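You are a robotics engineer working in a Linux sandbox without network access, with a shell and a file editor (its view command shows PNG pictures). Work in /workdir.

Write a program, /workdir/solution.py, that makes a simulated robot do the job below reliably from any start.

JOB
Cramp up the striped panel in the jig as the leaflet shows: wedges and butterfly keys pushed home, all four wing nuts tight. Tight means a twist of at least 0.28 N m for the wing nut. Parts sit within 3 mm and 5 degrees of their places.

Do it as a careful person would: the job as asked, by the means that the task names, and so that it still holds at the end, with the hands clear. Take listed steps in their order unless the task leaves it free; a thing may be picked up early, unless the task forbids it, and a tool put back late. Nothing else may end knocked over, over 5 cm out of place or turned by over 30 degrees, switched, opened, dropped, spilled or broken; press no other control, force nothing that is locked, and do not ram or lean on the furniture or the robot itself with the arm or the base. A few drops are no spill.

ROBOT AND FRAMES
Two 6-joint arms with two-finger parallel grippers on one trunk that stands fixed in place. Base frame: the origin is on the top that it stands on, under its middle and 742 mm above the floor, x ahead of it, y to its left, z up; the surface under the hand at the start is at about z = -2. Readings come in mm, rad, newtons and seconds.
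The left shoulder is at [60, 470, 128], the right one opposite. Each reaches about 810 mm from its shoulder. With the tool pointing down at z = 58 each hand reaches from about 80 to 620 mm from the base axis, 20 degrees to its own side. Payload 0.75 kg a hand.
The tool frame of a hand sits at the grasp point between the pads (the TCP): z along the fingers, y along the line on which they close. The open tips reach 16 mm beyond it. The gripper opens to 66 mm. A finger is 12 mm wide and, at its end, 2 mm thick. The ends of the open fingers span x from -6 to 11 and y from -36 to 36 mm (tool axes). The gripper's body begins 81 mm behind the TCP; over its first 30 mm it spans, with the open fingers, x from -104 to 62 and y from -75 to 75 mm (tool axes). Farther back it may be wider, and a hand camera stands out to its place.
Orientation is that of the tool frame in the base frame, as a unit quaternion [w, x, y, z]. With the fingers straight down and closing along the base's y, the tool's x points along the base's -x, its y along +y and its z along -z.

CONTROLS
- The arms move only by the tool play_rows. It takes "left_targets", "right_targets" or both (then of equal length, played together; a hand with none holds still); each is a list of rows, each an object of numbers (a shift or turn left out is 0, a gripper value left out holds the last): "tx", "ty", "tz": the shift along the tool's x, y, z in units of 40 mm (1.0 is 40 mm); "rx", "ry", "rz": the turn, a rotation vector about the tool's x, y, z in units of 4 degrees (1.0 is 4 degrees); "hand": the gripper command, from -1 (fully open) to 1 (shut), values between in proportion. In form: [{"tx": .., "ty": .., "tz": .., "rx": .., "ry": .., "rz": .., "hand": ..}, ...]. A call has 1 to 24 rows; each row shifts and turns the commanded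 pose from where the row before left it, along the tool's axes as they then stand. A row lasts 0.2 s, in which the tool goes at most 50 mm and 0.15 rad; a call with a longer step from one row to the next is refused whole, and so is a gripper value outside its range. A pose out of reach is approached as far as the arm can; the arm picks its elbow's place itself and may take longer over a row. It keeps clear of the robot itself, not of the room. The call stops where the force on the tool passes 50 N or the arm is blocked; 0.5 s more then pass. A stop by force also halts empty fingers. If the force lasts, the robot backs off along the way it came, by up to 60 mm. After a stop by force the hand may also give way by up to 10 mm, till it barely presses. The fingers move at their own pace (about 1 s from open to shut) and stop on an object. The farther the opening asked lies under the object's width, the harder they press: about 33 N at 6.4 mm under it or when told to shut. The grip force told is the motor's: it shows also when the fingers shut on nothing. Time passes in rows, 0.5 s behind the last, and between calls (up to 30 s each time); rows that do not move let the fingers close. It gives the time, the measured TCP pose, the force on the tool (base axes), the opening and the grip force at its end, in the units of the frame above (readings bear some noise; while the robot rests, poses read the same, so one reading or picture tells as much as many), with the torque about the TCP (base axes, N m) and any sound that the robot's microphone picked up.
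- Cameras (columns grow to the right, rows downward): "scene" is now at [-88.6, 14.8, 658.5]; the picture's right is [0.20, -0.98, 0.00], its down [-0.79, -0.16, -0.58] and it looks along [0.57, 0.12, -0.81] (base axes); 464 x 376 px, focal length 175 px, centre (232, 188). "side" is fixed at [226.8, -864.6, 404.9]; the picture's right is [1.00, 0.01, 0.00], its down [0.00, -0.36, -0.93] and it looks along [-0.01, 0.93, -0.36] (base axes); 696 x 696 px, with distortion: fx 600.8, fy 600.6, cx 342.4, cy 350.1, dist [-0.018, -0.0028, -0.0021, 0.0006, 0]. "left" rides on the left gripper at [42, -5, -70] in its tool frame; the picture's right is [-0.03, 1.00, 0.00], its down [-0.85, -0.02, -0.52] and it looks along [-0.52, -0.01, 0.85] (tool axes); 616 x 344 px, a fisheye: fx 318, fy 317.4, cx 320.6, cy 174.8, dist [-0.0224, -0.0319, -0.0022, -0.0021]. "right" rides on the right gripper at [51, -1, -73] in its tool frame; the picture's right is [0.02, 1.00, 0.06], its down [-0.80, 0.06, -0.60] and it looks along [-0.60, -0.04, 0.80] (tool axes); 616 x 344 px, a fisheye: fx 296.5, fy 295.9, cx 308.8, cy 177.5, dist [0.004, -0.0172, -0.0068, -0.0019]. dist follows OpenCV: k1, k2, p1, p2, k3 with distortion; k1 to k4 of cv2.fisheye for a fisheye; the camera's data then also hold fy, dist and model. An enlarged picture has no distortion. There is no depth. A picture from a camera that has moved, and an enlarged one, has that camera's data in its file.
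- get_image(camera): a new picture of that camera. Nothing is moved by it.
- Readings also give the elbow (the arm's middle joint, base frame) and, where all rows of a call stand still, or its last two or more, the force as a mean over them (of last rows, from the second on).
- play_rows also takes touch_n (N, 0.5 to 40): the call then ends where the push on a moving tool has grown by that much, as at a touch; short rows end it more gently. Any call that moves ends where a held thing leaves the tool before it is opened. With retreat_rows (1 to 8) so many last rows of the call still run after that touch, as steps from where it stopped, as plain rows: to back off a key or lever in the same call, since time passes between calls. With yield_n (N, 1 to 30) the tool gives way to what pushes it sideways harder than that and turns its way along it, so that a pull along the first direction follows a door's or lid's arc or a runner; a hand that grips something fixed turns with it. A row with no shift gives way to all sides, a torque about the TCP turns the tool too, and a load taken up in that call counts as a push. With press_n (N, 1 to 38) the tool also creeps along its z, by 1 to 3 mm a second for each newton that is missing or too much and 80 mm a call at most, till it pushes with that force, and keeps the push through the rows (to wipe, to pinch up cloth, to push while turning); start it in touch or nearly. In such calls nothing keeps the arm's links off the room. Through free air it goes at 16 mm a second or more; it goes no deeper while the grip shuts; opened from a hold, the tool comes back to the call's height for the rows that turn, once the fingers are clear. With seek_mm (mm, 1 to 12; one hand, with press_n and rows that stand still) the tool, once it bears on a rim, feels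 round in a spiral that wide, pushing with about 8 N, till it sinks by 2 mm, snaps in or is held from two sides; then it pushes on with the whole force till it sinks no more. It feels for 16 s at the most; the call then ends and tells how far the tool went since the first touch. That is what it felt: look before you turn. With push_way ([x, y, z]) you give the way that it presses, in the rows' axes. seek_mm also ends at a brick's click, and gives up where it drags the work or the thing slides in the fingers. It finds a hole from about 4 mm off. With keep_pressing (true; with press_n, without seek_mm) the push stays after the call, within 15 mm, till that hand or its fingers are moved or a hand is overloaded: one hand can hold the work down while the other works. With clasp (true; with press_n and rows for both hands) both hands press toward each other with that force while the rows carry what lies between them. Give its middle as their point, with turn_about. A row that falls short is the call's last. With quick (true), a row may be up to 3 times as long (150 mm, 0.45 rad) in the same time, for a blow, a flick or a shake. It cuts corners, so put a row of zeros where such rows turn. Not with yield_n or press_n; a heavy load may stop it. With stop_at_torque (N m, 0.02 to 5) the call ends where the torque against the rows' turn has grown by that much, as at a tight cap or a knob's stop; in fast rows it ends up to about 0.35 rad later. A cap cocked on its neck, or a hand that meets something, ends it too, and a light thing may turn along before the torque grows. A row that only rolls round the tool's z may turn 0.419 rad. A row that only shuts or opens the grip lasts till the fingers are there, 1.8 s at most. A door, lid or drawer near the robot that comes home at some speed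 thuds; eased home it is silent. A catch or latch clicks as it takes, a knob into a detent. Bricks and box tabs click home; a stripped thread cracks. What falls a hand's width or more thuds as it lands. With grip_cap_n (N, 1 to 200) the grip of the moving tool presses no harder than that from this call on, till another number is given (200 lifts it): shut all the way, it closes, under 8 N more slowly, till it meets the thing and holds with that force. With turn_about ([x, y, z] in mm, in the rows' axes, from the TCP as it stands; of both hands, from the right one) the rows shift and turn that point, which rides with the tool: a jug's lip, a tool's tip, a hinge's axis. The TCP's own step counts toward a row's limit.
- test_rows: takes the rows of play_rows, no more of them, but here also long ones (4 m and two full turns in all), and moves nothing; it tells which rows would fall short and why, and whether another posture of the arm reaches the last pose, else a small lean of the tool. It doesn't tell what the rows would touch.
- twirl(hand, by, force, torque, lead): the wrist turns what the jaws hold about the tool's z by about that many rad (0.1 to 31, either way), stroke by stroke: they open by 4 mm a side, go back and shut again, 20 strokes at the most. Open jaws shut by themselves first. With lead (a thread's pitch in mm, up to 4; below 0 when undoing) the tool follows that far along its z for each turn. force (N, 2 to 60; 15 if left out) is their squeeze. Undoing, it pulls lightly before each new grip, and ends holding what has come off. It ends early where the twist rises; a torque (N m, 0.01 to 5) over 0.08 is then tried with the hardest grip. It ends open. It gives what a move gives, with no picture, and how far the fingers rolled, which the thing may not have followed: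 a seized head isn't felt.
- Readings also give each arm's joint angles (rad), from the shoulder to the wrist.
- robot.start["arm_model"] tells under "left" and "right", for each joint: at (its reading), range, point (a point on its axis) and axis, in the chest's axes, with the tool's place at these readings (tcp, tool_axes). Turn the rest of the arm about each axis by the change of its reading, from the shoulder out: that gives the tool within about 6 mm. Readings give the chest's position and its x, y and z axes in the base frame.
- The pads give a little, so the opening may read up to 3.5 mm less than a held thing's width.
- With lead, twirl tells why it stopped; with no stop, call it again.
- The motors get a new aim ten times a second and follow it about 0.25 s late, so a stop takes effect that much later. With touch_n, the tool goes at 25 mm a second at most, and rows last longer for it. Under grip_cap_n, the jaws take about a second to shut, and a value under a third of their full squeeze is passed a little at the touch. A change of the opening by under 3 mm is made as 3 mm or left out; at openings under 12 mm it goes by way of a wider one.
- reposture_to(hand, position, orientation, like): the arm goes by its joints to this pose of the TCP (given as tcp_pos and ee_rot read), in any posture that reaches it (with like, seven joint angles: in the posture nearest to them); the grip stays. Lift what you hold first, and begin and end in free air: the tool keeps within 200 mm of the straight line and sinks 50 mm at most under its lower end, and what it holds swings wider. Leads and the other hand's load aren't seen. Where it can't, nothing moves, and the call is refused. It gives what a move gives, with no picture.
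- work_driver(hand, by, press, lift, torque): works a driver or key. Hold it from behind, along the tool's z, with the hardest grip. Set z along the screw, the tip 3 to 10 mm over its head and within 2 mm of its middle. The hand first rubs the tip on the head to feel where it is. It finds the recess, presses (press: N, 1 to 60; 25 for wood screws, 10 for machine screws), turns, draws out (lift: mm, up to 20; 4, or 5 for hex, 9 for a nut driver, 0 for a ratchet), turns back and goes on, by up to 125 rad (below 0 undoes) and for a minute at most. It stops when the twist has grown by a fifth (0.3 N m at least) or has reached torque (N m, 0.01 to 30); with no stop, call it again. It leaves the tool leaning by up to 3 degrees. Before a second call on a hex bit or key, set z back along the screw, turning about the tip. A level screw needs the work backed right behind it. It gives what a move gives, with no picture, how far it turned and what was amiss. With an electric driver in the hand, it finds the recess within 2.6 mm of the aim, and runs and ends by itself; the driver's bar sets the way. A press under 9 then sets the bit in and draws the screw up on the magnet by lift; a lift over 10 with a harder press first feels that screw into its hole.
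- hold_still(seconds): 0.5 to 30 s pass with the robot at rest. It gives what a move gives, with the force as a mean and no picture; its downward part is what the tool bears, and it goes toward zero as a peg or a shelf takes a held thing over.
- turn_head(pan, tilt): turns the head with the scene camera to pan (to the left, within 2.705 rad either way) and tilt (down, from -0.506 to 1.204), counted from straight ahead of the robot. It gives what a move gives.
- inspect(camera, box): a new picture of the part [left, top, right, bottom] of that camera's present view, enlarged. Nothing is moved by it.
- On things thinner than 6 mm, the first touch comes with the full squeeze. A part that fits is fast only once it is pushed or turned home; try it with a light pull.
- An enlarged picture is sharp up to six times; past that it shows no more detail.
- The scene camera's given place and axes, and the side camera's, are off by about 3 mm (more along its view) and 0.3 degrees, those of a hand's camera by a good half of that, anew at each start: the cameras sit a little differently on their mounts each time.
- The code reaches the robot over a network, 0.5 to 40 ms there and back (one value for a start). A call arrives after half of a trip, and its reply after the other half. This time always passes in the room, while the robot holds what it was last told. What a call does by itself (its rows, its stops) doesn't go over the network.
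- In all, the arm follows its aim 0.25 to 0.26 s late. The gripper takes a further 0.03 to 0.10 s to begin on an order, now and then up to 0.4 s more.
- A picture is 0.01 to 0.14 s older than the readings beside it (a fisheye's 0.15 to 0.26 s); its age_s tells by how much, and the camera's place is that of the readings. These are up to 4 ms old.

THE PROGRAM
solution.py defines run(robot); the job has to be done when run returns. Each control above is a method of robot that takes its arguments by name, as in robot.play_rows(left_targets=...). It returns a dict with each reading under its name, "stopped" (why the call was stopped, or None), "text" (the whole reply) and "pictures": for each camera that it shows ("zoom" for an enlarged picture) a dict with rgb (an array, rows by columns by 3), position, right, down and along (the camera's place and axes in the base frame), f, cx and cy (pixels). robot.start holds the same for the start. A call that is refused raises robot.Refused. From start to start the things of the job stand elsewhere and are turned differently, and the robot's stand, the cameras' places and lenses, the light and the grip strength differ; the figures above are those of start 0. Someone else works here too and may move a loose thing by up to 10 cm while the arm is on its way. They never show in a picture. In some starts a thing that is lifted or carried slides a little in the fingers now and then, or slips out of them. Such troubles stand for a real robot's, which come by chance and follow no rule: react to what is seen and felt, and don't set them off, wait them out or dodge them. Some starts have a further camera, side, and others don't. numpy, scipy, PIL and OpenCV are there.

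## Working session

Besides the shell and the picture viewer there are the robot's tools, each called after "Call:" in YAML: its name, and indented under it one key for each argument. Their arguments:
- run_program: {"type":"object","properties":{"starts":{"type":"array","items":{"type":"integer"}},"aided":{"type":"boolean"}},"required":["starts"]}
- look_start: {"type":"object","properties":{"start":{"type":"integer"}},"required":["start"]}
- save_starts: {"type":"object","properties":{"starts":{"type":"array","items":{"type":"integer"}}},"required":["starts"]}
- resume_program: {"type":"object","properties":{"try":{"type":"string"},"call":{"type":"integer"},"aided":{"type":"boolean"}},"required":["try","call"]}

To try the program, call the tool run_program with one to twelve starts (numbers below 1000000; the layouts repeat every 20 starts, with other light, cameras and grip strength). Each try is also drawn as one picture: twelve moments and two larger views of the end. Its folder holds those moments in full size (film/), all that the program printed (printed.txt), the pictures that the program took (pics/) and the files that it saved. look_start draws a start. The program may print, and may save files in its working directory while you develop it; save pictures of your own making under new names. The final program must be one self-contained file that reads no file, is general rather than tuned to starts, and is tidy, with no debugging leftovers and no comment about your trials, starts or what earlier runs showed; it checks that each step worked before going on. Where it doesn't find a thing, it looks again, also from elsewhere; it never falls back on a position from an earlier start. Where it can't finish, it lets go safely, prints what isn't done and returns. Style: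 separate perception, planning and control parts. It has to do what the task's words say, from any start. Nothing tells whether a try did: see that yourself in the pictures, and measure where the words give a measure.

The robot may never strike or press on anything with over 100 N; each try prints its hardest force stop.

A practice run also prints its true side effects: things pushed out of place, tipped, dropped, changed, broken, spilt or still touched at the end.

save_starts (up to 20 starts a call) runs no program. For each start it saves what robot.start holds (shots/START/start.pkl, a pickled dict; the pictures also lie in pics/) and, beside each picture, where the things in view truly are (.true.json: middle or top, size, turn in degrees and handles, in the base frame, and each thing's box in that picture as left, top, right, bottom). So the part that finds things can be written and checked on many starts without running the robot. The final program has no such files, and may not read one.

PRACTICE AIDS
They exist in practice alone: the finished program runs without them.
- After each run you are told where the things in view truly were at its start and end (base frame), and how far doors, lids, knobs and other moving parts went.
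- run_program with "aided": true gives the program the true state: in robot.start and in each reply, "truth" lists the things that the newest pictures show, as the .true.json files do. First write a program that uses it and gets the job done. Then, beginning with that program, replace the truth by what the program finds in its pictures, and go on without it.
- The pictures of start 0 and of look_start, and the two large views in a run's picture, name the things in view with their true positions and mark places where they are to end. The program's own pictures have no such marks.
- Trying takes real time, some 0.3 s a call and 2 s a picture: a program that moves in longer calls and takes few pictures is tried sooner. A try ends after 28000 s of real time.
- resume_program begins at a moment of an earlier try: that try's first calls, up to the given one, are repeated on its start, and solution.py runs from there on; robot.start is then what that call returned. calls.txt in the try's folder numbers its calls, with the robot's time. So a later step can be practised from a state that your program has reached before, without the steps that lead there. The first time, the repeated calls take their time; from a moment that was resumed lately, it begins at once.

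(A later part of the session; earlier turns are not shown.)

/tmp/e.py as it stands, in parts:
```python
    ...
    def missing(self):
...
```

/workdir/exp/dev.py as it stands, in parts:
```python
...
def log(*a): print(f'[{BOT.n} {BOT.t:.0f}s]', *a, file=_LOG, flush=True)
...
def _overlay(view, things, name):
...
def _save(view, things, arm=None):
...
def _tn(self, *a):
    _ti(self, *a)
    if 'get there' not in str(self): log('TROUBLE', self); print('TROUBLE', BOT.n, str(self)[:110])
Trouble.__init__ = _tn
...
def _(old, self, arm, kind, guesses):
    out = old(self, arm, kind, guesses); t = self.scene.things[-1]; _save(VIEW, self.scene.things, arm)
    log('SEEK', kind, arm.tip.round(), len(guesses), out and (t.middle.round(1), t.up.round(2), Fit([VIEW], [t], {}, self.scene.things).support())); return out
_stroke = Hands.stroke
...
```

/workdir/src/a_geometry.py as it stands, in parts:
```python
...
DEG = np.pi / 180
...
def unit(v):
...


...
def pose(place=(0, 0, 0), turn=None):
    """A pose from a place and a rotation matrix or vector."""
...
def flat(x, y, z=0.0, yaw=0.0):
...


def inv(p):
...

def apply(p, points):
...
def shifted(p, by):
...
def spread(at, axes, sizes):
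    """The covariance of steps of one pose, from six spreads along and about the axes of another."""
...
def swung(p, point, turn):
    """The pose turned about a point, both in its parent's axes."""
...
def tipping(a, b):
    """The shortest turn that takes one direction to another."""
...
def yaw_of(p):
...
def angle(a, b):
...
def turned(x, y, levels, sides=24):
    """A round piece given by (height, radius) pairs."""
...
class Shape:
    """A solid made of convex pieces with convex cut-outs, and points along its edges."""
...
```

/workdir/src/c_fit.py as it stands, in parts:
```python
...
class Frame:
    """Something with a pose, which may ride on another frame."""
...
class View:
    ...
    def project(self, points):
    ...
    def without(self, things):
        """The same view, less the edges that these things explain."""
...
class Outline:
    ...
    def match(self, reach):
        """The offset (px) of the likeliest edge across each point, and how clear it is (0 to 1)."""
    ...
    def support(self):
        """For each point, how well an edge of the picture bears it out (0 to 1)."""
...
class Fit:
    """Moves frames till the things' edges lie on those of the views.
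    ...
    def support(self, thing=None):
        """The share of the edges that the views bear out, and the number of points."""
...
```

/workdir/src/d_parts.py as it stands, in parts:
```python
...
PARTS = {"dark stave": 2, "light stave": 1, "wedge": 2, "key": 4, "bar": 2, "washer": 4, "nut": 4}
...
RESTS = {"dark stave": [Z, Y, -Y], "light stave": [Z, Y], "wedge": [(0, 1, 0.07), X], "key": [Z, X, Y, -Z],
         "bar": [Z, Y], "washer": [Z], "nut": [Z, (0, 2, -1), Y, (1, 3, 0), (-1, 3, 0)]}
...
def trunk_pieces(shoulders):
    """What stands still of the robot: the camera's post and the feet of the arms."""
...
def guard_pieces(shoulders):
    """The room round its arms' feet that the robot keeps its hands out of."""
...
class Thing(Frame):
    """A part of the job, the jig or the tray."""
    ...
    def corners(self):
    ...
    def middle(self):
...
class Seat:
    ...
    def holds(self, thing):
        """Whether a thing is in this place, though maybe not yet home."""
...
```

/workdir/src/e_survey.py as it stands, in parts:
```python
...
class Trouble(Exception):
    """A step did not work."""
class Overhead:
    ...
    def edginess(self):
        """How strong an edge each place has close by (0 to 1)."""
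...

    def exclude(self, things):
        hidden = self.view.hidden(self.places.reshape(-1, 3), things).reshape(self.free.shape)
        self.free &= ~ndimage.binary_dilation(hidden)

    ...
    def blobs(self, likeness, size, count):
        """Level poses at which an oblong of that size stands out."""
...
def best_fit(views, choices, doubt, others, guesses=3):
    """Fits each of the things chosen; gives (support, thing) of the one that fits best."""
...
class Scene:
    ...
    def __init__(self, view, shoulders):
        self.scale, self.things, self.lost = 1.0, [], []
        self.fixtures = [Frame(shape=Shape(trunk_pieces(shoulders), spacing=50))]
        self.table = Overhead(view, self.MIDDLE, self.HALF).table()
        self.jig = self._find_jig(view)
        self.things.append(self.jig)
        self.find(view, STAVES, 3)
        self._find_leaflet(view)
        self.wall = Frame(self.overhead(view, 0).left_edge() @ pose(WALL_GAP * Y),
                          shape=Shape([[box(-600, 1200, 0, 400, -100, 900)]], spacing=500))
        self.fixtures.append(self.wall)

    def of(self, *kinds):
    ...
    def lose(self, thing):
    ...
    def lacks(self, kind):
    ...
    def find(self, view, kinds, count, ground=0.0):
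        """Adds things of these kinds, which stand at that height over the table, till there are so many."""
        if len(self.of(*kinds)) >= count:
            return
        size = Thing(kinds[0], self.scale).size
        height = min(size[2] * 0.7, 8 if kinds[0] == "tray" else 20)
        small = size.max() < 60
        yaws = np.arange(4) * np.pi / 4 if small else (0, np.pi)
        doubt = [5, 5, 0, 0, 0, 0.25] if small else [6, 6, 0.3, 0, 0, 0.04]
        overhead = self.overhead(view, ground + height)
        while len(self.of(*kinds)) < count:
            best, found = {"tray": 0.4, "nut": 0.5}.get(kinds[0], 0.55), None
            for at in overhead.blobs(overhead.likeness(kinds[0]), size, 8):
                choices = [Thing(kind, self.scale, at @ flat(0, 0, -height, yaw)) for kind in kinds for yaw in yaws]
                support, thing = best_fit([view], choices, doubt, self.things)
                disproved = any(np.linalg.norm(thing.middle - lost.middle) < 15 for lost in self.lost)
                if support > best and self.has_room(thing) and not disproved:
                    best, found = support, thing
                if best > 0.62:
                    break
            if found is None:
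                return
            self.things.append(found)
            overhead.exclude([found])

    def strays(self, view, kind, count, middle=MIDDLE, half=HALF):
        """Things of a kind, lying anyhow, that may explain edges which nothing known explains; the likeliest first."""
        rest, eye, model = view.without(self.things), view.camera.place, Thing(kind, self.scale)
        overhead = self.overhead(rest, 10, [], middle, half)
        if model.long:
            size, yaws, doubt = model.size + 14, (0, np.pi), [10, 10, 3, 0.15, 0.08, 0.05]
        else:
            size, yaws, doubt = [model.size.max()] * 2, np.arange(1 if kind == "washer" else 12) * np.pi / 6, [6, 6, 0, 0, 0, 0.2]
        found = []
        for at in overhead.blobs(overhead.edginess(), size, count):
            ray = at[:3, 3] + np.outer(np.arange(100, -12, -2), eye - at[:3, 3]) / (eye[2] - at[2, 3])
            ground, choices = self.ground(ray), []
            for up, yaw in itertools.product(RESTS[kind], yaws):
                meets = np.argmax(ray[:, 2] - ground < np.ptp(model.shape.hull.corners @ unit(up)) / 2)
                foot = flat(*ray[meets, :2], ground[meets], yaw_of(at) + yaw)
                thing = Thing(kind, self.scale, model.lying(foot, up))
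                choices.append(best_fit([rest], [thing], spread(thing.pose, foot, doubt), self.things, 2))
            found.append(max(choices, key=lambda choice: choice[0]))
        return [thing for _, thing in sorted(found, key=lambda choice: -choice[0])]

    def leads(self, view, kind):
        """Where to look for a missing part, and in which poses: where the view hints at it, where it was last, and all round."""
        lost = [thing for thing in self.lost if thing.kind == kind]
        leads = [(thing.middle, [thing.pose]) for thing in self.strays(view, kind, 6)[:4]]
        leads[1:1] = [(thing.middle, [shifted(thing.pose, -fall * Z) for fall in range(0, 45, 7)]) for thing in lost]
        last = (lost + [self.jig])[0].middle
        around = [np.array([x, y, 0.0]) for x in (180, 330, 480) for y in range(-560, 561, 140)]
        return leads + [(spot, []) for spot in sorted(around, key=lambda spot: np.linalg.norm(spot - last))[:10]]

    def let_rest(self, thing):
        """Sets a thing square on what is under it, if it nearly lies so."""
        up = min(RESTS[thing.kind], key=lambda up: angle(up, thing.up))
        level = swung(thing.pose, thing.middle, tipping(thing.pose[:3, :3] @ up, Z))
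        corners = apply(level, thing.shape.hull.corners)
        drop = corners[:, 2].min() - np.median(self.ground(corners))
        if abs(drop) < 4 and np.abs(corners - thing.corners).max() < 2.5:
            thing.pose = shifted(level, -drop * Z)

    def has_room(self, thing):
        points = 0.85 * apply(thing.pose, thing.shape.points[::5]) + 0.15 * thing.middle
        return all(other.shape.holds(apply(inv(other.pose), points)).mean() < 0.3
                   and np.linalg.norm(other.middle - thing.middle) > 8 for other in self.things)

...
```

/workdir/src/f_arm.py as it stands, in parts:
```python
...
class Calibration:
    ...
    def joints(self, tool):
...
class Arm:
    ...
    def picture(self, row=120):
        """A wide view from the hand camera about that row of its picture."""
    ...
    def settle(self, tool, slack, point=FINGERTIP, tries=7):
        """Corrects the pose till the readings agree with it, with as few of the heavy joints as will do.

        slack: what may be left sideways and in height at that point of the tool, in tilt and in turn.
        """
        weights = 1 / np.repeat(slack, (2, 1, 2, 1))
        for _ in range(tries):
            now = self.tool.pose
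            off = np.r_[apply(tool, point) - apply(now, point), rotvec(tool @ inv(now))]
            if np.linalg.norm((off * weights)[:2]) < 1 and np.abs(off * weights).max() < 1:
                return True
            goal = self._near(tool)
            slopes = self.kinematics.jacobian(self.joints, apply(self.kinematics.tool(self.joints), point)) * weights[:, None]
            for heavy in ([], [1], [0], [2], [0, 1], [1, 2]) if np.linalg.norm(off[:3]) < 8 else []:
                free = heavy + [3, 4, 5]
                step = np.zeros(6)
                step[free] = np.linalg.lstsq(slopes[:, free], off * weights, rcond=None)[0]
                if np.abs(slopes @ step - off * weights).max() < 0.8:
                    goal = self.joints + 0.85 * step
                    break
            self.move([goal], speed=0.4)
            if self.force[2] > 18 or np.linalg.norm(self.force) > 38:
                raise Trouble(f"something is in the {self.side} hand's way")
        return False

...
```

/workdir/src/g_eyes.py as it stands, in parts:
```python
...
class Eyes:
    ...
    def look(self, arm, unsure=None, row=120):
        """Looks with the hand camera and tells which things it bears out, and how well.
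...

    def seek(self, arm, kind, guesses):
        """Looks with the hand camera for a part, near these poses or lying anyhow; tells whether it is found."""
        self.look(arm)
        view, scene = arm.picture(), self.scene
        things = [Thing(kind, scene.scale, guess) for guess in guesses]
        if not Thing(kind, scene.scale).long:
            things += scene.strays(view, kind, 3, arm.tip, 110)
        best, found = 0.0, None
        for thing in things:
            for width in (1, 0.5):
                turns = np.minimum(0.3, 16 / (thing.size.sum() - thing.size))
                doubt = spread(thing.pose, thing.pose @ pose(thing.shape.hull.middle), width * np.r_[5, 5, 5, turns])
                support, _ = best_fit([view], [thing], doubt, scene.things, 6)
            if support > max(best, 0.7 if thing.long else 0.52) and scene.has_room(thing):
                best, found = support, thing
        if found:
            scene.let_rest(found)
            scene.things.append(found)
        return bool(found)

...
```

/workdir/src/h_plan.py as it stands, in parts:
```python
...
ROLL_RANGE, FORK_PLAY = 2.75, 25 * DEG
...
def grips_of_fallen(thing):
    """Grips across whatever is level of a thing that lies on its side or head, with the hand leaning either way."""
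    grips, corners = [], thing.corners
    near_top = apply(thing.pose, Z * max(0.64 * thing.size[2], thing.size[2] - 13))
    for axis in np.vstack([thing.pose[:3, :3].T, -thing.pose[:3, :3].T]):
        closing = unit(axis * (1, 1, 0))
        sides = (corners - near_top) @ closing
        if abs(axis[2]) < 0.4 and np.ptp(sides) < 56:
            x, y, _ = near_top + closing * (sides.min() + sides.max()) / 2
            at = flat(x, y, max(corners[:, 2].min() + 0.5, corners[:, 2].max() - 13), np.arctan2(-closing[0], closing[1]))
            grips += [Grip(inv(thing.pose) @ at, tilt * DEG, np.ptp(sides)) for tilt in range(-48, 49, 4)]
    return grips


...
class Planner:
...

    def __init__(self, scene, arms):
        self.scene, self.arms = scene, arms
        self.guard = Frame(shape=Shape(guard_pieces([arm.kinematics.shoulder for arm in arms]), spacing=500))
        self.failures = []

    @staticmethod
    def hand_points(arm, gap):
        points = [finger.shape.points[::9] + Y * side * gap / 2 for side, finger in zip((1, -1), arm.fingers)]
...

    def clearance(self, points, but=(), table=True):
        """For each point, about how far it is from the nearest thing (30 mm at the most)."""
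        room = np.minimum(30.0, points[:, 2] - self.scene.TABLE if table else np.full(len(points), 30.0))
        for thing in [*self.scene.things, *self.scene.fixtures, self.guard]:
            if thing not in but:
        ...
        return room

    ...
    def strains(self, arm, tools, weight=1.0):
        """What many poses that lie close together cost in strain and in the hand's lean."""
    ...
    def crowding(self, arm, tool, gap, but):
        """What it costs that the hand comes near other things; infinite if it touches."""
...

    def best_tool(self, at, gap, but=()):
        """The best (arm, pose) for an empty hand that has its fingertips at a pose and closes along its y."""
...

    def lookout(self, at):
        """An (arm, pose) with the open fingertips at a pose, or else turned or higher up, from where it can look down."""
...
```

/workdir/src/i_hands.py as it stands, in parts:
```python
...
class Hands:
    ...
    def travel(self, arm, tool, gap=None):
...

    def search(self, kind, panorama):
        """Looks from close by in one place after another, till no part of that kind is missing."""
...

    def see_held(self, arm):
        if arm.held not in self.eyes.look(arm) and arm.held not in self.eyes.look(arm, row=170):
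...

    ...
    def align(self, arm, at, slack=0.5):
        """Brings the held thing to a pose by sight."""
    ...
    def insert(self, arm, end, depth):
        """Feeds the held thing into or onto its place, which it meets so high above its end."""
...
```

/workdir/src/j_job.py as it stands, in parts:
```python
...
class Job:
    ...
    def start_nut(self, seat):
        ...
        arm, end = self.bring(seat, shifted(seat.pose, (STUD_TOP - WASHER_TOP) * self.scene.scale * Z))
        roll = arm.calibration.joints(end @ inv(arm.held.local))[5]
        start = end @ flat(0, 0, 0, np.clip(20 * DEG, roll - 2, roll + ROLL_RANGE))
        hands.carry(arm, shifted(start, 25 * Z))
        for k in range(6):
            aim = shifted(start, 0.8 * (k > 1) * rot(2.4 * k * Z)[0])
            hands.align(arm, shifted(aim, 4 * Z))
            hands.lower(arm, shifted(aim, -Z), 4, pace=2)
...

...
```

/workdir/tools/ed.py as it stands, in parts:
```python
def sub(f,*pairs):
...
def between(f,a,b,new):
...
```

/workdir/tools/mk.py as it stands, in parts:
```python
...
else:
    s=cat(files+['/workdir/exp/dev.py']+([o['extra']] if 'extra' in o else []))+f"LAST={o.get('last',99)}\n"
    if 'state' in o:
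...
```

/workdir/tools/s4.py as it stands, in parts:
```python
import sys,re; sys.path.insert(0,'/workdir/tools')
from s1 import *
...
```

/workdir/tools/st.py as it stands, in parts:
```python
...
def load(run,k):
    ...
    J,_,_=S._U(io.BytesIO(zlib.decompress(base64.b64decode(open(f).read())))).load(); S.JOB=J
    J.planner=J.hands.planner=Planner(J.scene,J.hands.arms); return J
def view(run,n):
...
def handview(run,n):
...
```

```bash
cd /workdir && cp -r src /tmp/src_036 && cat > /tmp/e1.py <<'EOF'
import sys; sys.path.insert(0,'/workdir/tools')
from ed import *
between('src/e_survey.py','    def let_rest(self, thing):','    def has_room(self, thing):','''    def locate(self, view, thing):
        """Fits a thing that may lie flat or lean on something; gives how well the view bears it out."""
        turns = np.minimum(0.3, 16 / (thing.size.sum() - thing.size))
        for width in (1, 0.5):
            doubt = spread(thing.pose, thing.pose @ pose(thing.shape.hull.middle), width * np.r_[5, 5, 5, turns])
            leaning, _ = best_fit([view], [thing], doubt, self.things, 6)
        choices = [(leaning * self.is_borne(thing) - 0.08, thing.pose)]
        up = min(RESTS[thing.kind], key=lambda up: angle(up, thing.up))
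        thing.pose = swung(thing.pose, thing.middle, tipping(thing.pose[:3, :3] @ up, Z))
        lying, _ = best_fit([view], [thing], spread(thing.pose, pose(thing.middle), [2, 2, 3, 0, 0, turns.min() / 2]), self.things)
        drop = thing.corners[:, 2].min() - np.median(self.ground(thing.corners))
        choices.append((lying * (abs(drop) < 7), shifted(thing.pose, -drop * Z)))
        support, thing.pose = max(choices, key=lambda choice: choice[0])
        return support * self.has_room(thing)

    def is_borne(self, thing):
        """Whether a thing touches the table or other things on all sides of its middle."""
        points = apply(thing.pose, thing.shape.points[::3])
        room = np.min([points[:, 2] - self.TABLE] + [other.shape.clearance(apply(inv(other.pose), points)) for other in self.things], 0)
        sides = (points - thing.middle) @ turned(0, 0, [(0, 1)], 12).T
        return points[:, 2].min() > self.TABLE - 4 and (sides[room < 3] > -2).any(0).all()

''')
sub('src/e_survey.py',
('''        return all(other.shape.holds(apply(inv(other.pose), points)).mean() < 0.3
                   and np.linalg.norm(other.middle - thing.middle) > 8 for other in self.things)''',
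'''        return (all(other.shape.holds(apply(inv(other.pose), points)).mean() < 0.3 for other in self.things + self.fixtures)
                and all(np.linalg.norm(other.middle - thing.middle) > 8 for other in self.things))'''),
('''        self.fixtures = [Frame(shape=Shape(trunk_pieces(shoulders), spacing=50))]
''','''        self.fixtures = [Frame(shape=Shape(trunk_pieces(shoulders), spacing=50))]
        self.guard = Frame(shape=Shape(guard_pieces(shoulders), spacing=500))
'''),
('''    def exclude(self, things):
        hidden = self.view.hidden(self.places.reshape(-1, 3), things).reshape(self.free.shape)
        self.free &= ~ndimage.binary_dilation(hidden)''','''    def exclude(self, things, margin=3):
        hidden = self.view.hidden(self.places.reshape(-1, 3), things).reshape(self.free.shape)
        self.free &= ~ndimage.binary_dilation(hidden, iterations=round(margin / self.step))'''),
)
between('src/e_survey.py','    def strays(self','    def leads(self','''    def strays(self, view, kind, count, middle=MIDDLE, half=HALF):
        """Things of a kind, lying anyhow, that may explain edges which nothing known explains; the likeliest first."""
        rest, eye, model = view.without(self.things), view.camera.place, Thing(kind, self.scale)
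        overhead = self.overhead(rest, 10, [self.guard], middle, half)
        overhead.exclude(self.fixtures, 15)
        if model.long:
            size, doubt = model.size + 14, [10, 10, 5, 0.15, 0.1, 0.08]
            turns = [pose(turn=Y * pitch) @ flat(0, 0, 0, yaw) for pitch in (0, 0.35, -0.35) for yaw in (0, np.pi)]
        else:
            size, doubt = [model.size.max()] * 2, [6, 6, 0, 0, 0, 0.2]
            turns = [flat(0, 0, 0, yaw * np.pi / 6) for yaw in range(1 if kind == "washer" else 12)]
        found = []
        for at in overhead.blobs(overhead.edginess(), size, count):
            rise = (eye - at[:3, 3]) / (eye[2] - at[2, 3])
            ray = at[:3, 3] + np.outer(np.arange(100, -12, -2), rise)
            ground, choices = self.ground(ray), []
            for up, turn in itertools.product(RESTS[kind], turns):
                under = np.maximum(ground, self.TABLE + abs(turn[2, 0]) * model.size[0] / 2)
                meets = np.argmax(ray[:, 2] - under < np.ptp(model.shape.hull.corners @ unit(up)) / 2)
                foot = flat(*ray[meets, :2], under[meets], yaw_of(at) - turn[0, 2] * rise @ at[:3, 1]) @ turn
                thing = Thing(kind, self.scale, model.lying(foot, up))
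                choices.append(best_fit([rest], [thing], spread(thing.pose, foot, doubt), self.things, 2))
            found.append(max(choices, key=lambda choice: choice[0]))
        return [thing for _, thing in sorted(found, key=lambda choice: -choice[0])]

''')
between('src/g_eyes.py','    def seek(self','    @staticmethod\n    def _see_held','''    def seek(self, arm, kind, guesses):
        """Looks with the hand camera for a part, near these poses or lying anyhow; gives it, or None."""
        self.look(arm)
        view, scene = arm.picture(), self.scene
        things = [Thing(kind, scene.scale, guess) for guess in guesses]
        if not Thing(kind, scene.scale).long:
            things += scene.strays(view, kind, 3, arm.tip, 110)
        supports = {thing: scene.locate(view, thing) for thing in things}
        return max((thing for thing in things if supports[thing] > (0.62 if thing.long else 0.45)), key=supports.get, default=None)

''')
between('src/i_hands.py','    def search(self','    def see_held(self','''    def seek(self, kind, spot, guesses, yaw):
        """Looks down on a spot for a part; gives it, or None."""
        height = max(spot[2] - 10, self.scene.ground(spot[None])[0]) + (100 if Thing(kind, self.scene.scale).long else 60)
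        with contextlib.suppress(Trouble):
            arm, tool = self.planner.lookout(flat(*spot[:2], height, yaw))
            self.travel(arm, tool, 66)
            return self.eyes.seek(arm, kind, guesses)

    def search(self, kind, panorama):
        """Follows one lead after another till no part of that kind is missing. What is found must show from two sides."""
        for spot, guesses in self.scene.leads(panorama, kind):
            first = self.seek(kind, spot * (1, 1, 0), guesses, yaw_of(guesses[0]) + np.pi / 2 if guesses else 0)
            second = first and self.seek(kind, first.middle, [first.pose], yaw_of(first.pose) + np.pi / 4)
            if second and np.linalg.norm(second.middle - first.middle) < 12:
                self.scene.things.append(second)
                if not self.scene.lacks(kind):
                    return

''')
sub('src/h_plan.py',
('''        self.guard = Frame(shape=Shape(guard_pieces([arm.kinematics.shoulder for arm in arms]), spacing=500))
''',''),
('*self.scene.fixtures, self.guard]','*self.scene.fixtures, self.scene.guard]'),
)
sub('exp/dev.py',("t = self.scene.things[-1]; _save(VIEW, self.scene.things, arm)","t = out; _save(VIEW, self.scene.things + [t] * bool(t), arm); _DATA.append(('seek', BOT.n, kind, guesses, bool(t)))"),
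("Fit([VIEW], [t], {}, self.scene.things).support())); return out","np.round(Fit([VIEW], [t], {}, self.scene.things).support(), 2))); return out"))
sub('tools/st.py',("    J.planner=J","    J.scene.guard=Frame(shape=Shape(guard_pieces([a.kinematics.shoulder for a in J.hands.arms]),spacing=500))\n    J.planner=J"))
EOF
python /tmp/e1.py && python tools/mk.py && cat > tools/s5.py <<'EOF'
"""replay SEEK views that found something"""
from st import *
import re
np.set_printoptions(precision=2,suppress=True)
for run in sys.argv[1:]:
    J=load(run,0); sc=J.scene
    for l in open(f'/workdir/runs/{run}/log.txt'):
        m=re.match(r'\[(\d+) .*SEEK (.*?) \[.*array',l)
        if not m: continue
        n,kind=int(m[1]),m[2]; v,things,tip=handview(run,n); old=things.pop(); sc.things=things
        c=[Thing(kind,sc.scale,old.pose)]+([] if old.long else sc.strays(v,kind,3,tip,110))
        r=[(round(float(sc.locate(v,t)),2),t.middle.round().astype(int).tolist(),t.up.round(2).tolist()) for t in c]
        print(run[-3:],n,kind,r[0],'|',max(r[1:],default=''),flush=True)
EOF
python tools/s5.py $(ls runs | grep 036_)
```

```text
101 581 washer (0.73, [424, -473, 0], [-0.0, -0.0, 1.0]) | (0.71, [424, -472, 0], [-0.0, 0.0, 1.0])
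101 681 washer (0.72, [424, -473, 0], [-0.0, -0.0, 1.0]) | (0.71, [424, -473, 0], [-0.0, -0.0, 1.0])
101 704 washer (0.72, [424, -473, 0], [-0.0, -0.0, 1.0]) | (0.71, [424, -473, 0], [-0.0, -0.0, 1.0])
101 724 washer (0.71, [424, -473, 0], [-0.0, -0.0, 1.0]) | (0.71, [424, -473, 0], [-0.0, -0.0, 1.0])
103 179 wedge (0.88, [134, -68, 4], [0.0, 1.0, 0.07]) | (0.31, [223, -83, 19], [0.05, 0.99, -0.1])
103 277 key (0.65, [320, 21, 64], [0.0, 0.0, 1.0]) | (0.66, [320, 21, 64], [0.0, 0.0, 1.0])
103 562 washer (0.82, [503, -137, 0], [-0.0, -0.0, 1.0]) | (0.82, [503, -137, 0], [-0.0, -0.0, 1.0])
103 764 nut (0.7, [402, -472, 16], [-0.32, 0.95, 0.0]) | (0.7, [402, -472, 16], [-0.32, 0.95, 0.0])
106 191 wedge (0.89, [267, -120, 55], [-0.0, 1.0, 0.07]) | (0.89, [267, -120, 55], [-0.0, 1.0, 0.07])
106 279 key (0.72, [343, -47, 61], [0.0, -0.0, 1.0]) | (0.72, [343, -47, 61], [-0.0, 0.0, 1.0])
113 173 wedge (0.73, [412, -358, 14], [-0.0, 1.0, 0.07]) | (0.73, [412, -358, 14], [-0.0, 1.0, 0.07])
113 282 key (0.62, [373, 112, 63], [-0.01, 0.0, 1.0]) | (0.62, [373, 112, 63], [0.01, -0.0, 1.0])
113 522 washer (0.75, [333, -142, 0], [-0.0, -0.0, 1.0]) | (0.75, [333, -142, 0], [-0.0, 0.0, 1.0])
113 678 washer (0.71, [333, -141, 0], [0.0, -0.0, 1.0]) | (0.72, [333, -141, 0], [0.0, -0.0, 1.0])
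113 820 nut (0.73, [93, 83, 9], [-0.0, -0.0, 1.0]) | (0.73, [93, 83, 9], [-0.0, -0.0, 1.0])
115 234 wedge (0.65, [419, -443, 23], [-0.11, 0.95, 0.3]) | (0.0, [470, -504, 44], [0.39, 0.91, -0.13])
115 334 key (0.41, [439, -7, 60], [0.46, 0.88, -0.05]) | (0.46, [440, 66, 10], [1.0, 0.0, -0.0])
115 359 key (0.51, [440, 65, 14], [0.67, -0.0, 0.74]) | (0.51, [440, 65, 14], [0.67, -0.0, 0.74])
115 420 key (0.52, [353, -83, 61], [-0.57, 0.0, 0.82]) | (0.52, [353, -83, 60], [0.57, -0.0, 0.82])
115 664 washer (0.7, [514, -178, 0], [0.0, -0.0, 1.0]) | (0.71, [514, -178, 0], [-0.0, -0.0, 1.0])
115 807 nut (0.79, [461, -202, 6], [0.32, 0.95, -0.0]) | (0.79, [461, -202, 6], [0.32, 0.95, -0.0])
115 996 nut (0.77, [456, -204, 6], [0.32, 0.95, -0.0]) | (0.79, [456, -204, 6], [0.32, 0.95, -0.0])
116 194 wedge (0.89, [147, -65, 3], [-0.0, 1.0, 0.07]) | (0.89, [147, -65, 3], [-0.0, 1.0, 0.07])
116 317 key (0.53, [451, -103, 9], [1.0, 0.0, -0.0]) | (0.35, [404, -171, 40], [0.0, -0.0, 1.0])
116 468 key (0.52, [451, -103, 9], [1.0, 0.0, 0.0]) | (0.3, [403, -171, 40], [0.0, 0.0, 1.0])
116 707 bar (0.0, [8, -351, 11], [0.0, 1.0, 0.0]) | 
119 198 wedge (0.0, [506, -117, 4], [0.0, 1.0, 0.07]) | (0.32, [472, -82, 4], [-0.0, 1.0, 0.07])
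120 45 key (0.65, [517, 219, 10], [0.0, -0.0, 1.0]) | (0.65, [517, 219, 10], [0.0, -0.0, 1.0])
120 321 key (0.65, [532, 219, 10], [-0.0, 0.0, 1.0]) | (0.66, [532, 219, 10], [-0.0, 0.0, 1.0])
120 639 washer (0.15, [198, -228, 0], [0.0, 0.0, 1.0]) | (0.24, [194, -224, 2], [0.45, -0.05, 0.89])
120 666 washer (0.0, [185, -322, 10], [-0.0, 0.0, 1.0]) | (0.35, [201, -277, 10], [-0.0, 0.0, 1.0])
120 775 washer (0.46, [706, -455, 6], [-0.8, 0.11, 0.59]) | (0.15, [718, -509, 0], [0.0, -0.0, 1.0])
120 1112 nut (0.79, [142, -4, 9], [0.0, -0.0, 1.0]) | (0.79, [142, -4, 9], [0.0, -0.0, 1.0])
```

```bash
cd /workdir && python tools/show.py 036_start119 198 && cp view/a.png view/b1.png && python tools/show.py 036_start116 317 && cp view/a.png view/b2.png && python tools/show.py 036_start115 334 359 420 c=1 && python -c "
import cv2,numpy as np
ims=[cv2.imread(f'view/{n}.png') for n in('b1','b2','a')];print([i.shape for i in ims]);w=min(i.shape[1] for i in ims)
cv2.imwrite('view/a.png',np.vstack([cv2.resize(i,(w,i.shape[0]*w//i.shape[1])) for i in ims]))"
```

```text
[(400, 400, 3), (400, 400, 3), (1200, 400, 3)]
```

View /workdir/view/a.png

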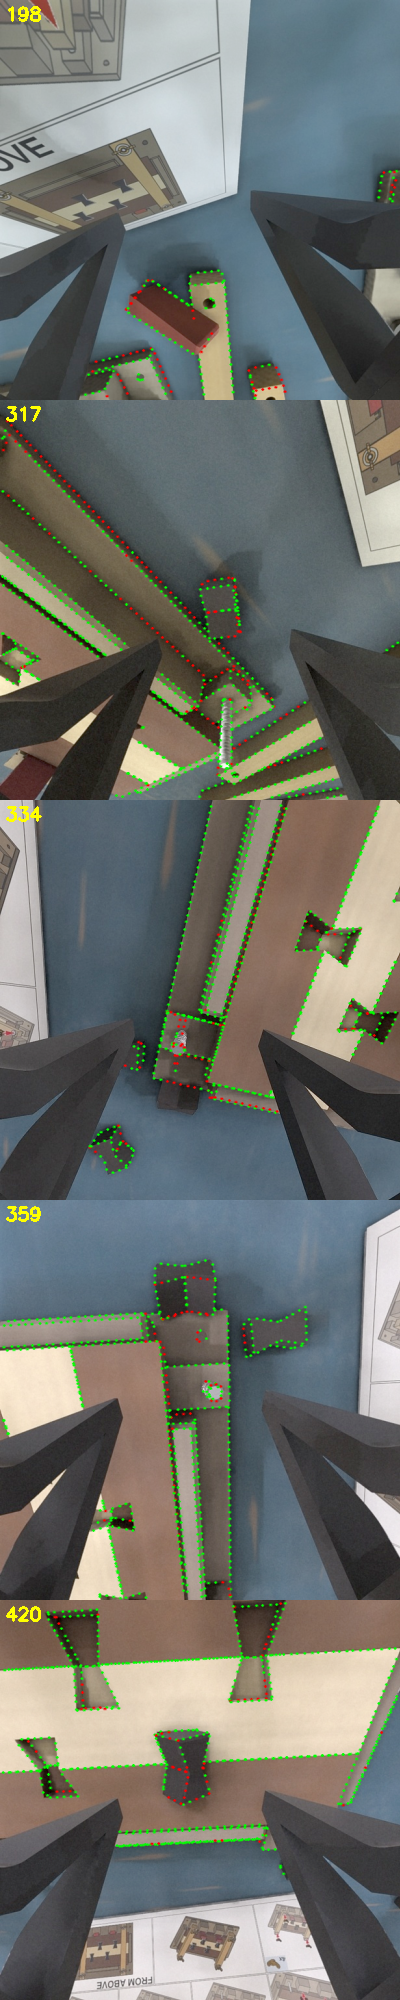

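```bash
cd /workdir && cat > /tmp/t.py <<'EOF'
import sys; sys.path.insert(0,'/workdir/tools')
from st import *
run='036_start119';J=load(run,0);sc=J.scene
v,things,tip=handview(run,198);t=things.pop();sc.things=things
print(t.corners.round(1),sc.is_borne(t),sc.has_room(t))
for run,n in(('036_start106',467),('036_start116',565)):
    J=load(run,16);sc=J.scene;v=view(run,n)
    for b in sc.of('bar'):
        s=Fit([v],[b],{},sc.things).support();print(b.middle.round(),s)
        if s[0]<.3: sc.lose(b)
    t0=time.time();c=sc.strays(v,'bar',6);print(time.time()-t0)
    for t in c: print(t.middle.round(),t.up.round(2),round(yaw_of(t.pose)/DEG),np.round(Fit([v.without(sc.things)],[t],{},sc.things).support(),2), round(sc.locate(v,t),2),t.middle.round(),t.up.round(2))
    im=S._overlay(v,c[:2],run);p=v.project(c[0].middle).astype(int);cv2.imwrite(f'/tmp/{run}.png',cv2.getRectSubPix(im,(700,560),tuple(map(float,p))))
    sc.find(v,['bar'],2);print('find',[(b.middle.round(),np.round(Fit([v],[b],{},sc.things).support(),2)) for b in sc.of('bar')])
cv2.imwrite('/workdir/view/a.png',np.hstack([cv2.imread(f'/tmp/036_start{k}.png') for k in(106,116)]))
EOF
python /tmp/t.py
```

```text
[[ 525.2  -88.3   23.5]
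 [ 526.7  -91.2   29.5]
 [ 538.5 -110.3    9.9]
 [ 540.  -113.1   15.9]
 [ 465.8 -120.8   17.9]
 [ 469.4 -127.5   32.2]
 [ 479.  -142.7    4.2]
 [ 482.7 -149.5   18.6]] False True
[ 271. -273.    9.] (0.5193069178735068, 191)
[ 368. -357.    9.] (0.005575638696245877, 173)
3.4953765869140625
[ 334. -422.   12.] [-0.03  0.82  0.57] 5 [  0.52 172.  ] 0.0 [ 325. -429.   13.] [-0.01  0.9   0.45]
[424. -25.  76.] [ 0.03  0.82 -0.57] 98 [  0.36 196.  ] 0.0 [424. -32.  11.] [ 0.  1. -0.]
[450.   1.  55.] [-0.56  0.8   0.21] -45 [  0.35 136.  ] 0.0 [447.  -4.  37.] [ 0.  1. -0.]
[ 403. -168.   49.] [-0.52  0.85 -0.07] 58 [  0.2 147. ] 0.0 [ 391. -173.   11.] [ 0.  1. -0.]
[253.  -9.  99.] [-0.13  0.99 -0.06] -10 [  0.16 193.  ] 0.0 [257.  -9.  37.] [-0.  1. -0.]
[ 246. -123.   54.] [ 0.4  -0.03  0.92] 52 [  0.15 194.  ] 0.1 [ 243. -130.   55.] [0.37 0.12 0.92]
find [(array([ 271., -273.,    9.]), array([  0.52, 191.  ]))]
[ 380. -330.    9.] (0.006700369379623845, 144)
[ 450. -249.    9.] (0.8489017854826589, 136)
2.916393280029297
[422. -36.  47.] [-0.32  0.02  0.95] 12 [  0.84 109.  ] 0.8 [423. -36.  46.] [-0.32  0.02  0.95]
[715. 500.   1.] [0.02 0.59 0.81] 98 [  0.62 133.  ] 0.35 [719. 501.   9.] [0. 0. 1.]
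[169. -41.  60.] [-0.04  0.93 -0.37] -82 [  0.46 181.  ] 0.0 [175. -55.  11.] [-0.  1.  0.]
[ 431. -238.   29.] [-0.02 -0.    1.  ] -163 [  0.47 142.  ] 0.66 [ 434. -241.   28.] [ 0.04 -0.04  1.  ]
[283.  67.  21.] [-0.09  0.06  0.99] 7 [  0.43 119.  ] 0.61 [279.  62.  19.] [-0.04  0.05  1.  ]
[415. -92.  38.] [ 0.47 -0.19  0.86] -107 [  0.24 126.  ] 0.0 [411. -95.  15.] [-0.  0.  1.]
find [(array([ 450., -249.,    9.]), array([  0.85, 136.  ]))]
```

View /workdir/view/a.png

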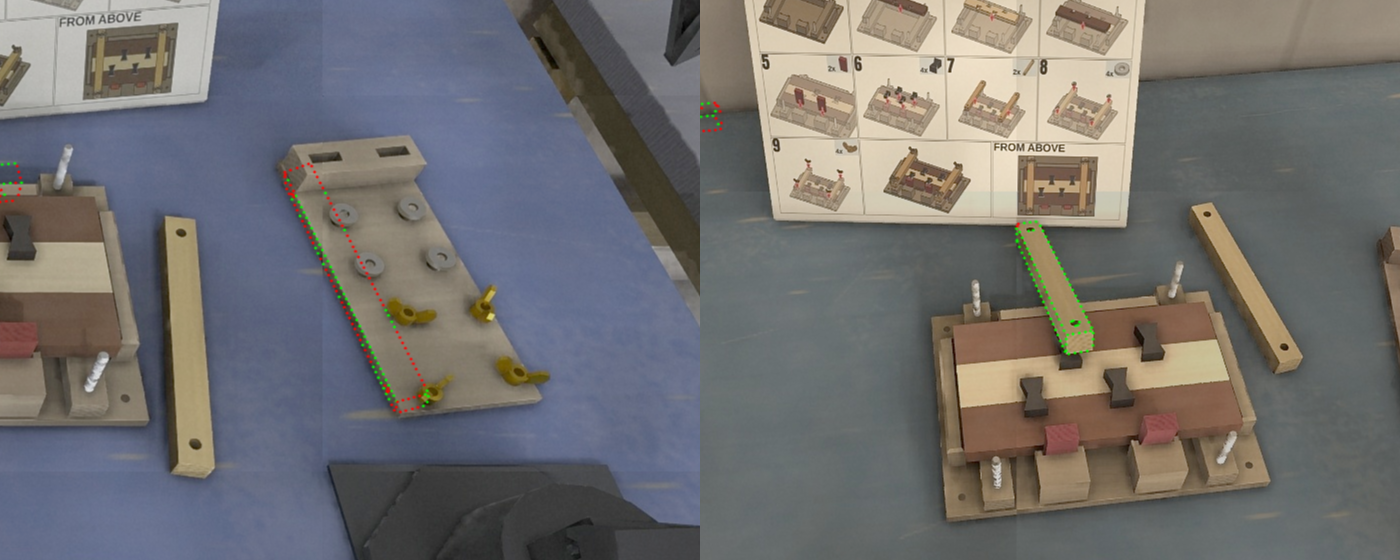

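```bash
cd /workdir && cat > /tmp/t.py <<'EOF'
import sys; sys.path.insert(0,'/workdir/tools')
from st import *
run,n='036_start106',467
J=load(run,16);sc=J.scene;v=view(run,n)
sc.lose(sc.of('bar')[1])
c=sc.strays(v,'bar',6)
im=S._overlay(v,c[1:3],run);p=v.project(c[1].middle).astype(int);cv2.imwrite(f'/workdir/view/a.png',cv2.getRectSubPix(im,(700,460),tuple(map(float,p))))
o=sc.overhead(v.without(sc.things),10,[sc.guard]);o.exclude(sc.fixtures,15)
print([(a[:3,3].round(),round(yaw_of(a)/DEG)) for a in o.blobs(o.edginess(),Thing('bar',sc.scale).size+14,6)])
EOF
python /tmp/t.py
```

```text
[(array([446., -27.,   8.]), 98), (array([ 329., -414.,    8.]), 0), (array([293., -30.,   8.]), 164), (array([ 437., -186.,    8.]), 69), (array([467.,   0.,   8.]), 117), (array([ 293., -123.,    8.]), 40)]
```

View /workdir/view/a.png

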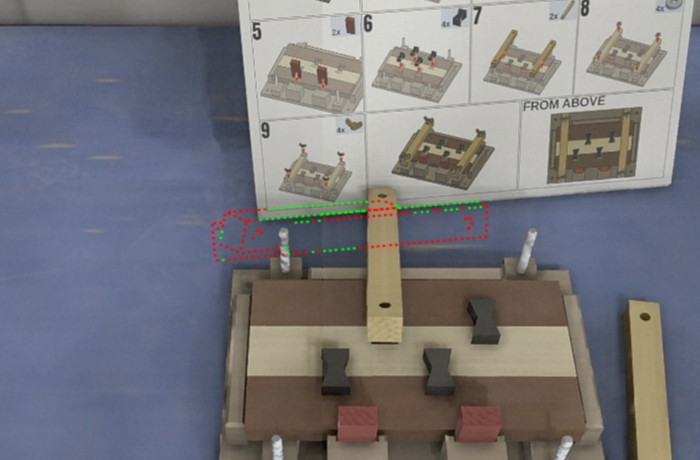

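```bash
cd /workdir && cat > /tmp/e2.py <<'EOF'
import sys; sys.path.insert(0,'/workdir/tools')
from ed import *
sub('src/e_survey.py',
("        choices = [(leaning * self.is_borne(thing) - 0.08, thing.pose)]","        choices = [(leaning - (0.08 if self.is_borne(thing) else 0.2), thing.pose)]"),
("""                if support > best and self.has_room(thing) and not disproved:""","""                if support > best and self.has_room(thing) and self.is_borne(thing) and not disproved:"""),
)
sub('src/g_eyes.py',
('''lying anyhow; gives it, or None."""''','''lying anyhow; gives (support, thing) of the best fit."""'''),
('''        supports = {thing: scene.locate(view, thing) for thing in things}
        return max((thing for thing in things if supports[thing] > (0.62 if thing.long else 0.45)), key=supports.get, default=None)
''','''        return max(((scene.locate(view, thing) - 0.18 * thing.long, thing) for thing in things), key=lambda fit: fit[0], default=(0.0, None))
'''))
between('src/i_hands.py','    def seek(self','    def see_held(self','''    def follow(self, kind, spot, guesses):
        """Looks down on a spot for a part; gives it if it shows in the same place from two sides."""
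        yaw, before = yaw_of(guesses[0]) + np.pi / 2 if guesses else 0, None
        for _ in range(3):
            height = self.scene.ground(spot[None])[0] + (100 if Thing(kind, self.scene.scale).long else 60)
            arm, tool = self.planner.lookout(flat(*spot[:2], height, yaw))
            self.travel(arm, tool, 66)
            support, thing = self.eyes.seek(arm, kind, guesses)
            if support < 0.35:
                break
            if before and support > 0.46 and np.linalg.norm(thing.middle - before.middle) < 8:
                return thing
            spot, guesses, yaw, before = thing.middle, [thing.pose], yaw + 0.7, thing
        raise Trouble(f"there is no {kind}")

    def search(self, kind, panorama):
        """Follows one lead after another, till no part of that kind is missing."""
        for spot, guesses in self.scene.leads(panorama, kind):
            with contextlib.suppress(Trouble):
                self.scene.things.append(self.follow(kind, spot, guesses))
                if not self.scene.lacks(kind):
                    return

''')
sub('exp/dev.py',("if 'get there' not in str(self)","if 'get there' not in str(self) and str(self)[12:] not in PARTS"),
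("t = out; _save","t = out[1]; _save"),
("out and (t.middle.round(1), t.up.round(2), np.round(Fit([VIEW], [t], {}, self.scene.things).support(), 2)))","round(out[0], 2), *([t.middle.round(1), t.up.round(2)] if t else []))"))
sub('src/h_plan.py',
('''    for axis in np.vstack([thing.pose[:3, :3].T, -thing.pose[:3, :3].T]):
''','''    axes = thing.pose[:3, :3].T[[1, 2] if thing.long else [0] if thing.kind == "nut" else [0, 1]]
    for axis in np.vstack([axes, -axes]):
'''),
("abs(axis[2]) < 0.4 and","abs(axis[2]) < 0.72 and"),
("tilt * DEG, np.ptp(sides)) for tilt","tilt * DEG, np.ptp(sides), 40 * axis[2] ** 2) for tilt"),
('''        found = []
        for arm in self.arms:
            first =''','''        found = []
        for arm in self.arms if grips else []:
            first ='''),
('''    def best_tool(self, at''','''    def before_turn(self, arm, at, turn):
        """The pose, turned about its z, from which the held thing is best turned clockwise so far."""
        yaws, grip = np.arange(-60, 61, 7.5) * DEG, inv(arm.held.local)
        costs = np.abs(yaws)
        for share in (0.5, 0, -0.5):
            tools = [at @ flat(0, 0, 0, yaw + share * turn) @ grip for yaw in yaws]
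            costs += self.strains(arm, tools).clip(max=99) + [min(99, self.crowding(arm, shifted(tool, 12 * Z), arm.gap, [arm.held])) for tool in tools]
        return at @ flat(0, 0, 0, yaws[costs.argmin()] + turn / 2)

    def best_tool(self, at'''),
)
sub('src/j_job.py',
('''        roll = arm.calibration.joints(end @ inv(arm.held.local))[5]
        start = end @ flat(0, 0, 0, np.clip(20 * DEG, roll - 2, roll + ROLL_RANGE))
''','''        start = self.planner.before_turn(arm, end, 40 * DEG)
'''),
("hands.align(arm, shifted(aim, 4 * Z))","hands.align(arm, shifted(aim, 5.5 * Z))"))
sub('src/f_arm.py',
('''        weights = 1 / np.repeat(slack, (2, 1, 2, 1))
        for _ in range(tries):
            now = self.tool.pose
''','''        for tried in range(tries):
            now, weights = self.tool.pose, 1 / np.repeat(slack, (2, 1, 2, 1)) / max(1.0, 0.4 + 0.25 * tried)
'''))
EOF
python /tmp/e2.py && python tools/mk.py
```

```text
(no output)
```

```bash
cd /workdir && cat tools/s3.py; sed -i 's/COUNTS/PARTS/g' tools/s3.py; (python tools/s3.py '035_*' 0 > /tmp/o0 2>&1 & python tools/s3.py '035_*' 1 > /tmp/o1 2>&1; wait; cat /tmp/o0 /tmp/o1 | cut -c1-200)
```

```text
import sys; sys.path.insert(0,'/workdir/tools')
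from st import *
from collections import Counter
sh=[np.array([60,s*470,128.]) for s in (1,-1)]
bf=S.best_fit; L=[]
def f(v,c,*a,**k):
    o=bf(v,c,*a,**k)
    if c[0].kind=='tray': L.append(round(o[0],2))
    return o
S.best_fit=f
runs=[r.split('/')[-1] for r in sorted(glob.glob('/workdir/runs/'+sys.argv[1]))]
for run in runs[int(sys.argv[2])::2]:
    L.clear(); v=view(run,panos(run)[0]); sc=Scene(v,sh); sc.find_all(v); C=Counter(t.kind for t in sc.things)
    print(run[-3:],sorted(L)[::-1][:2],{k:C[k] for k in COUNTS if C[k]!=COUNTS[k]},end=' | ',flush=True)
112 [0.63] {} | 114 [0.49, 0.25] {} | 116 [0.58, 0.25] {} | 118 [0.56, 0.25] {} | 120 [0.48, 0.25] {'key': 3} | 127 [0.6, 0.23] {'key': 3} | 113 [0.63] {} | 115 [0.55, 0.24] {'key': 3} | 117 [0.56, 0.
```

```bash
cd /workdir && cat /tmp/o1; sed -i 's/            except Trouble as trouble:\n                left/XX/' src/j_job.py; python tools/mk.py
```

```text
113 [0.63] {} | 115 [0.55, 0.24] {'key': 3} | 117 [0.56, 0.22] {} | 119 [0.57, 0.29] {} | 121 [0.64] {} | 128 [0.51, 0.23] {} | 
```

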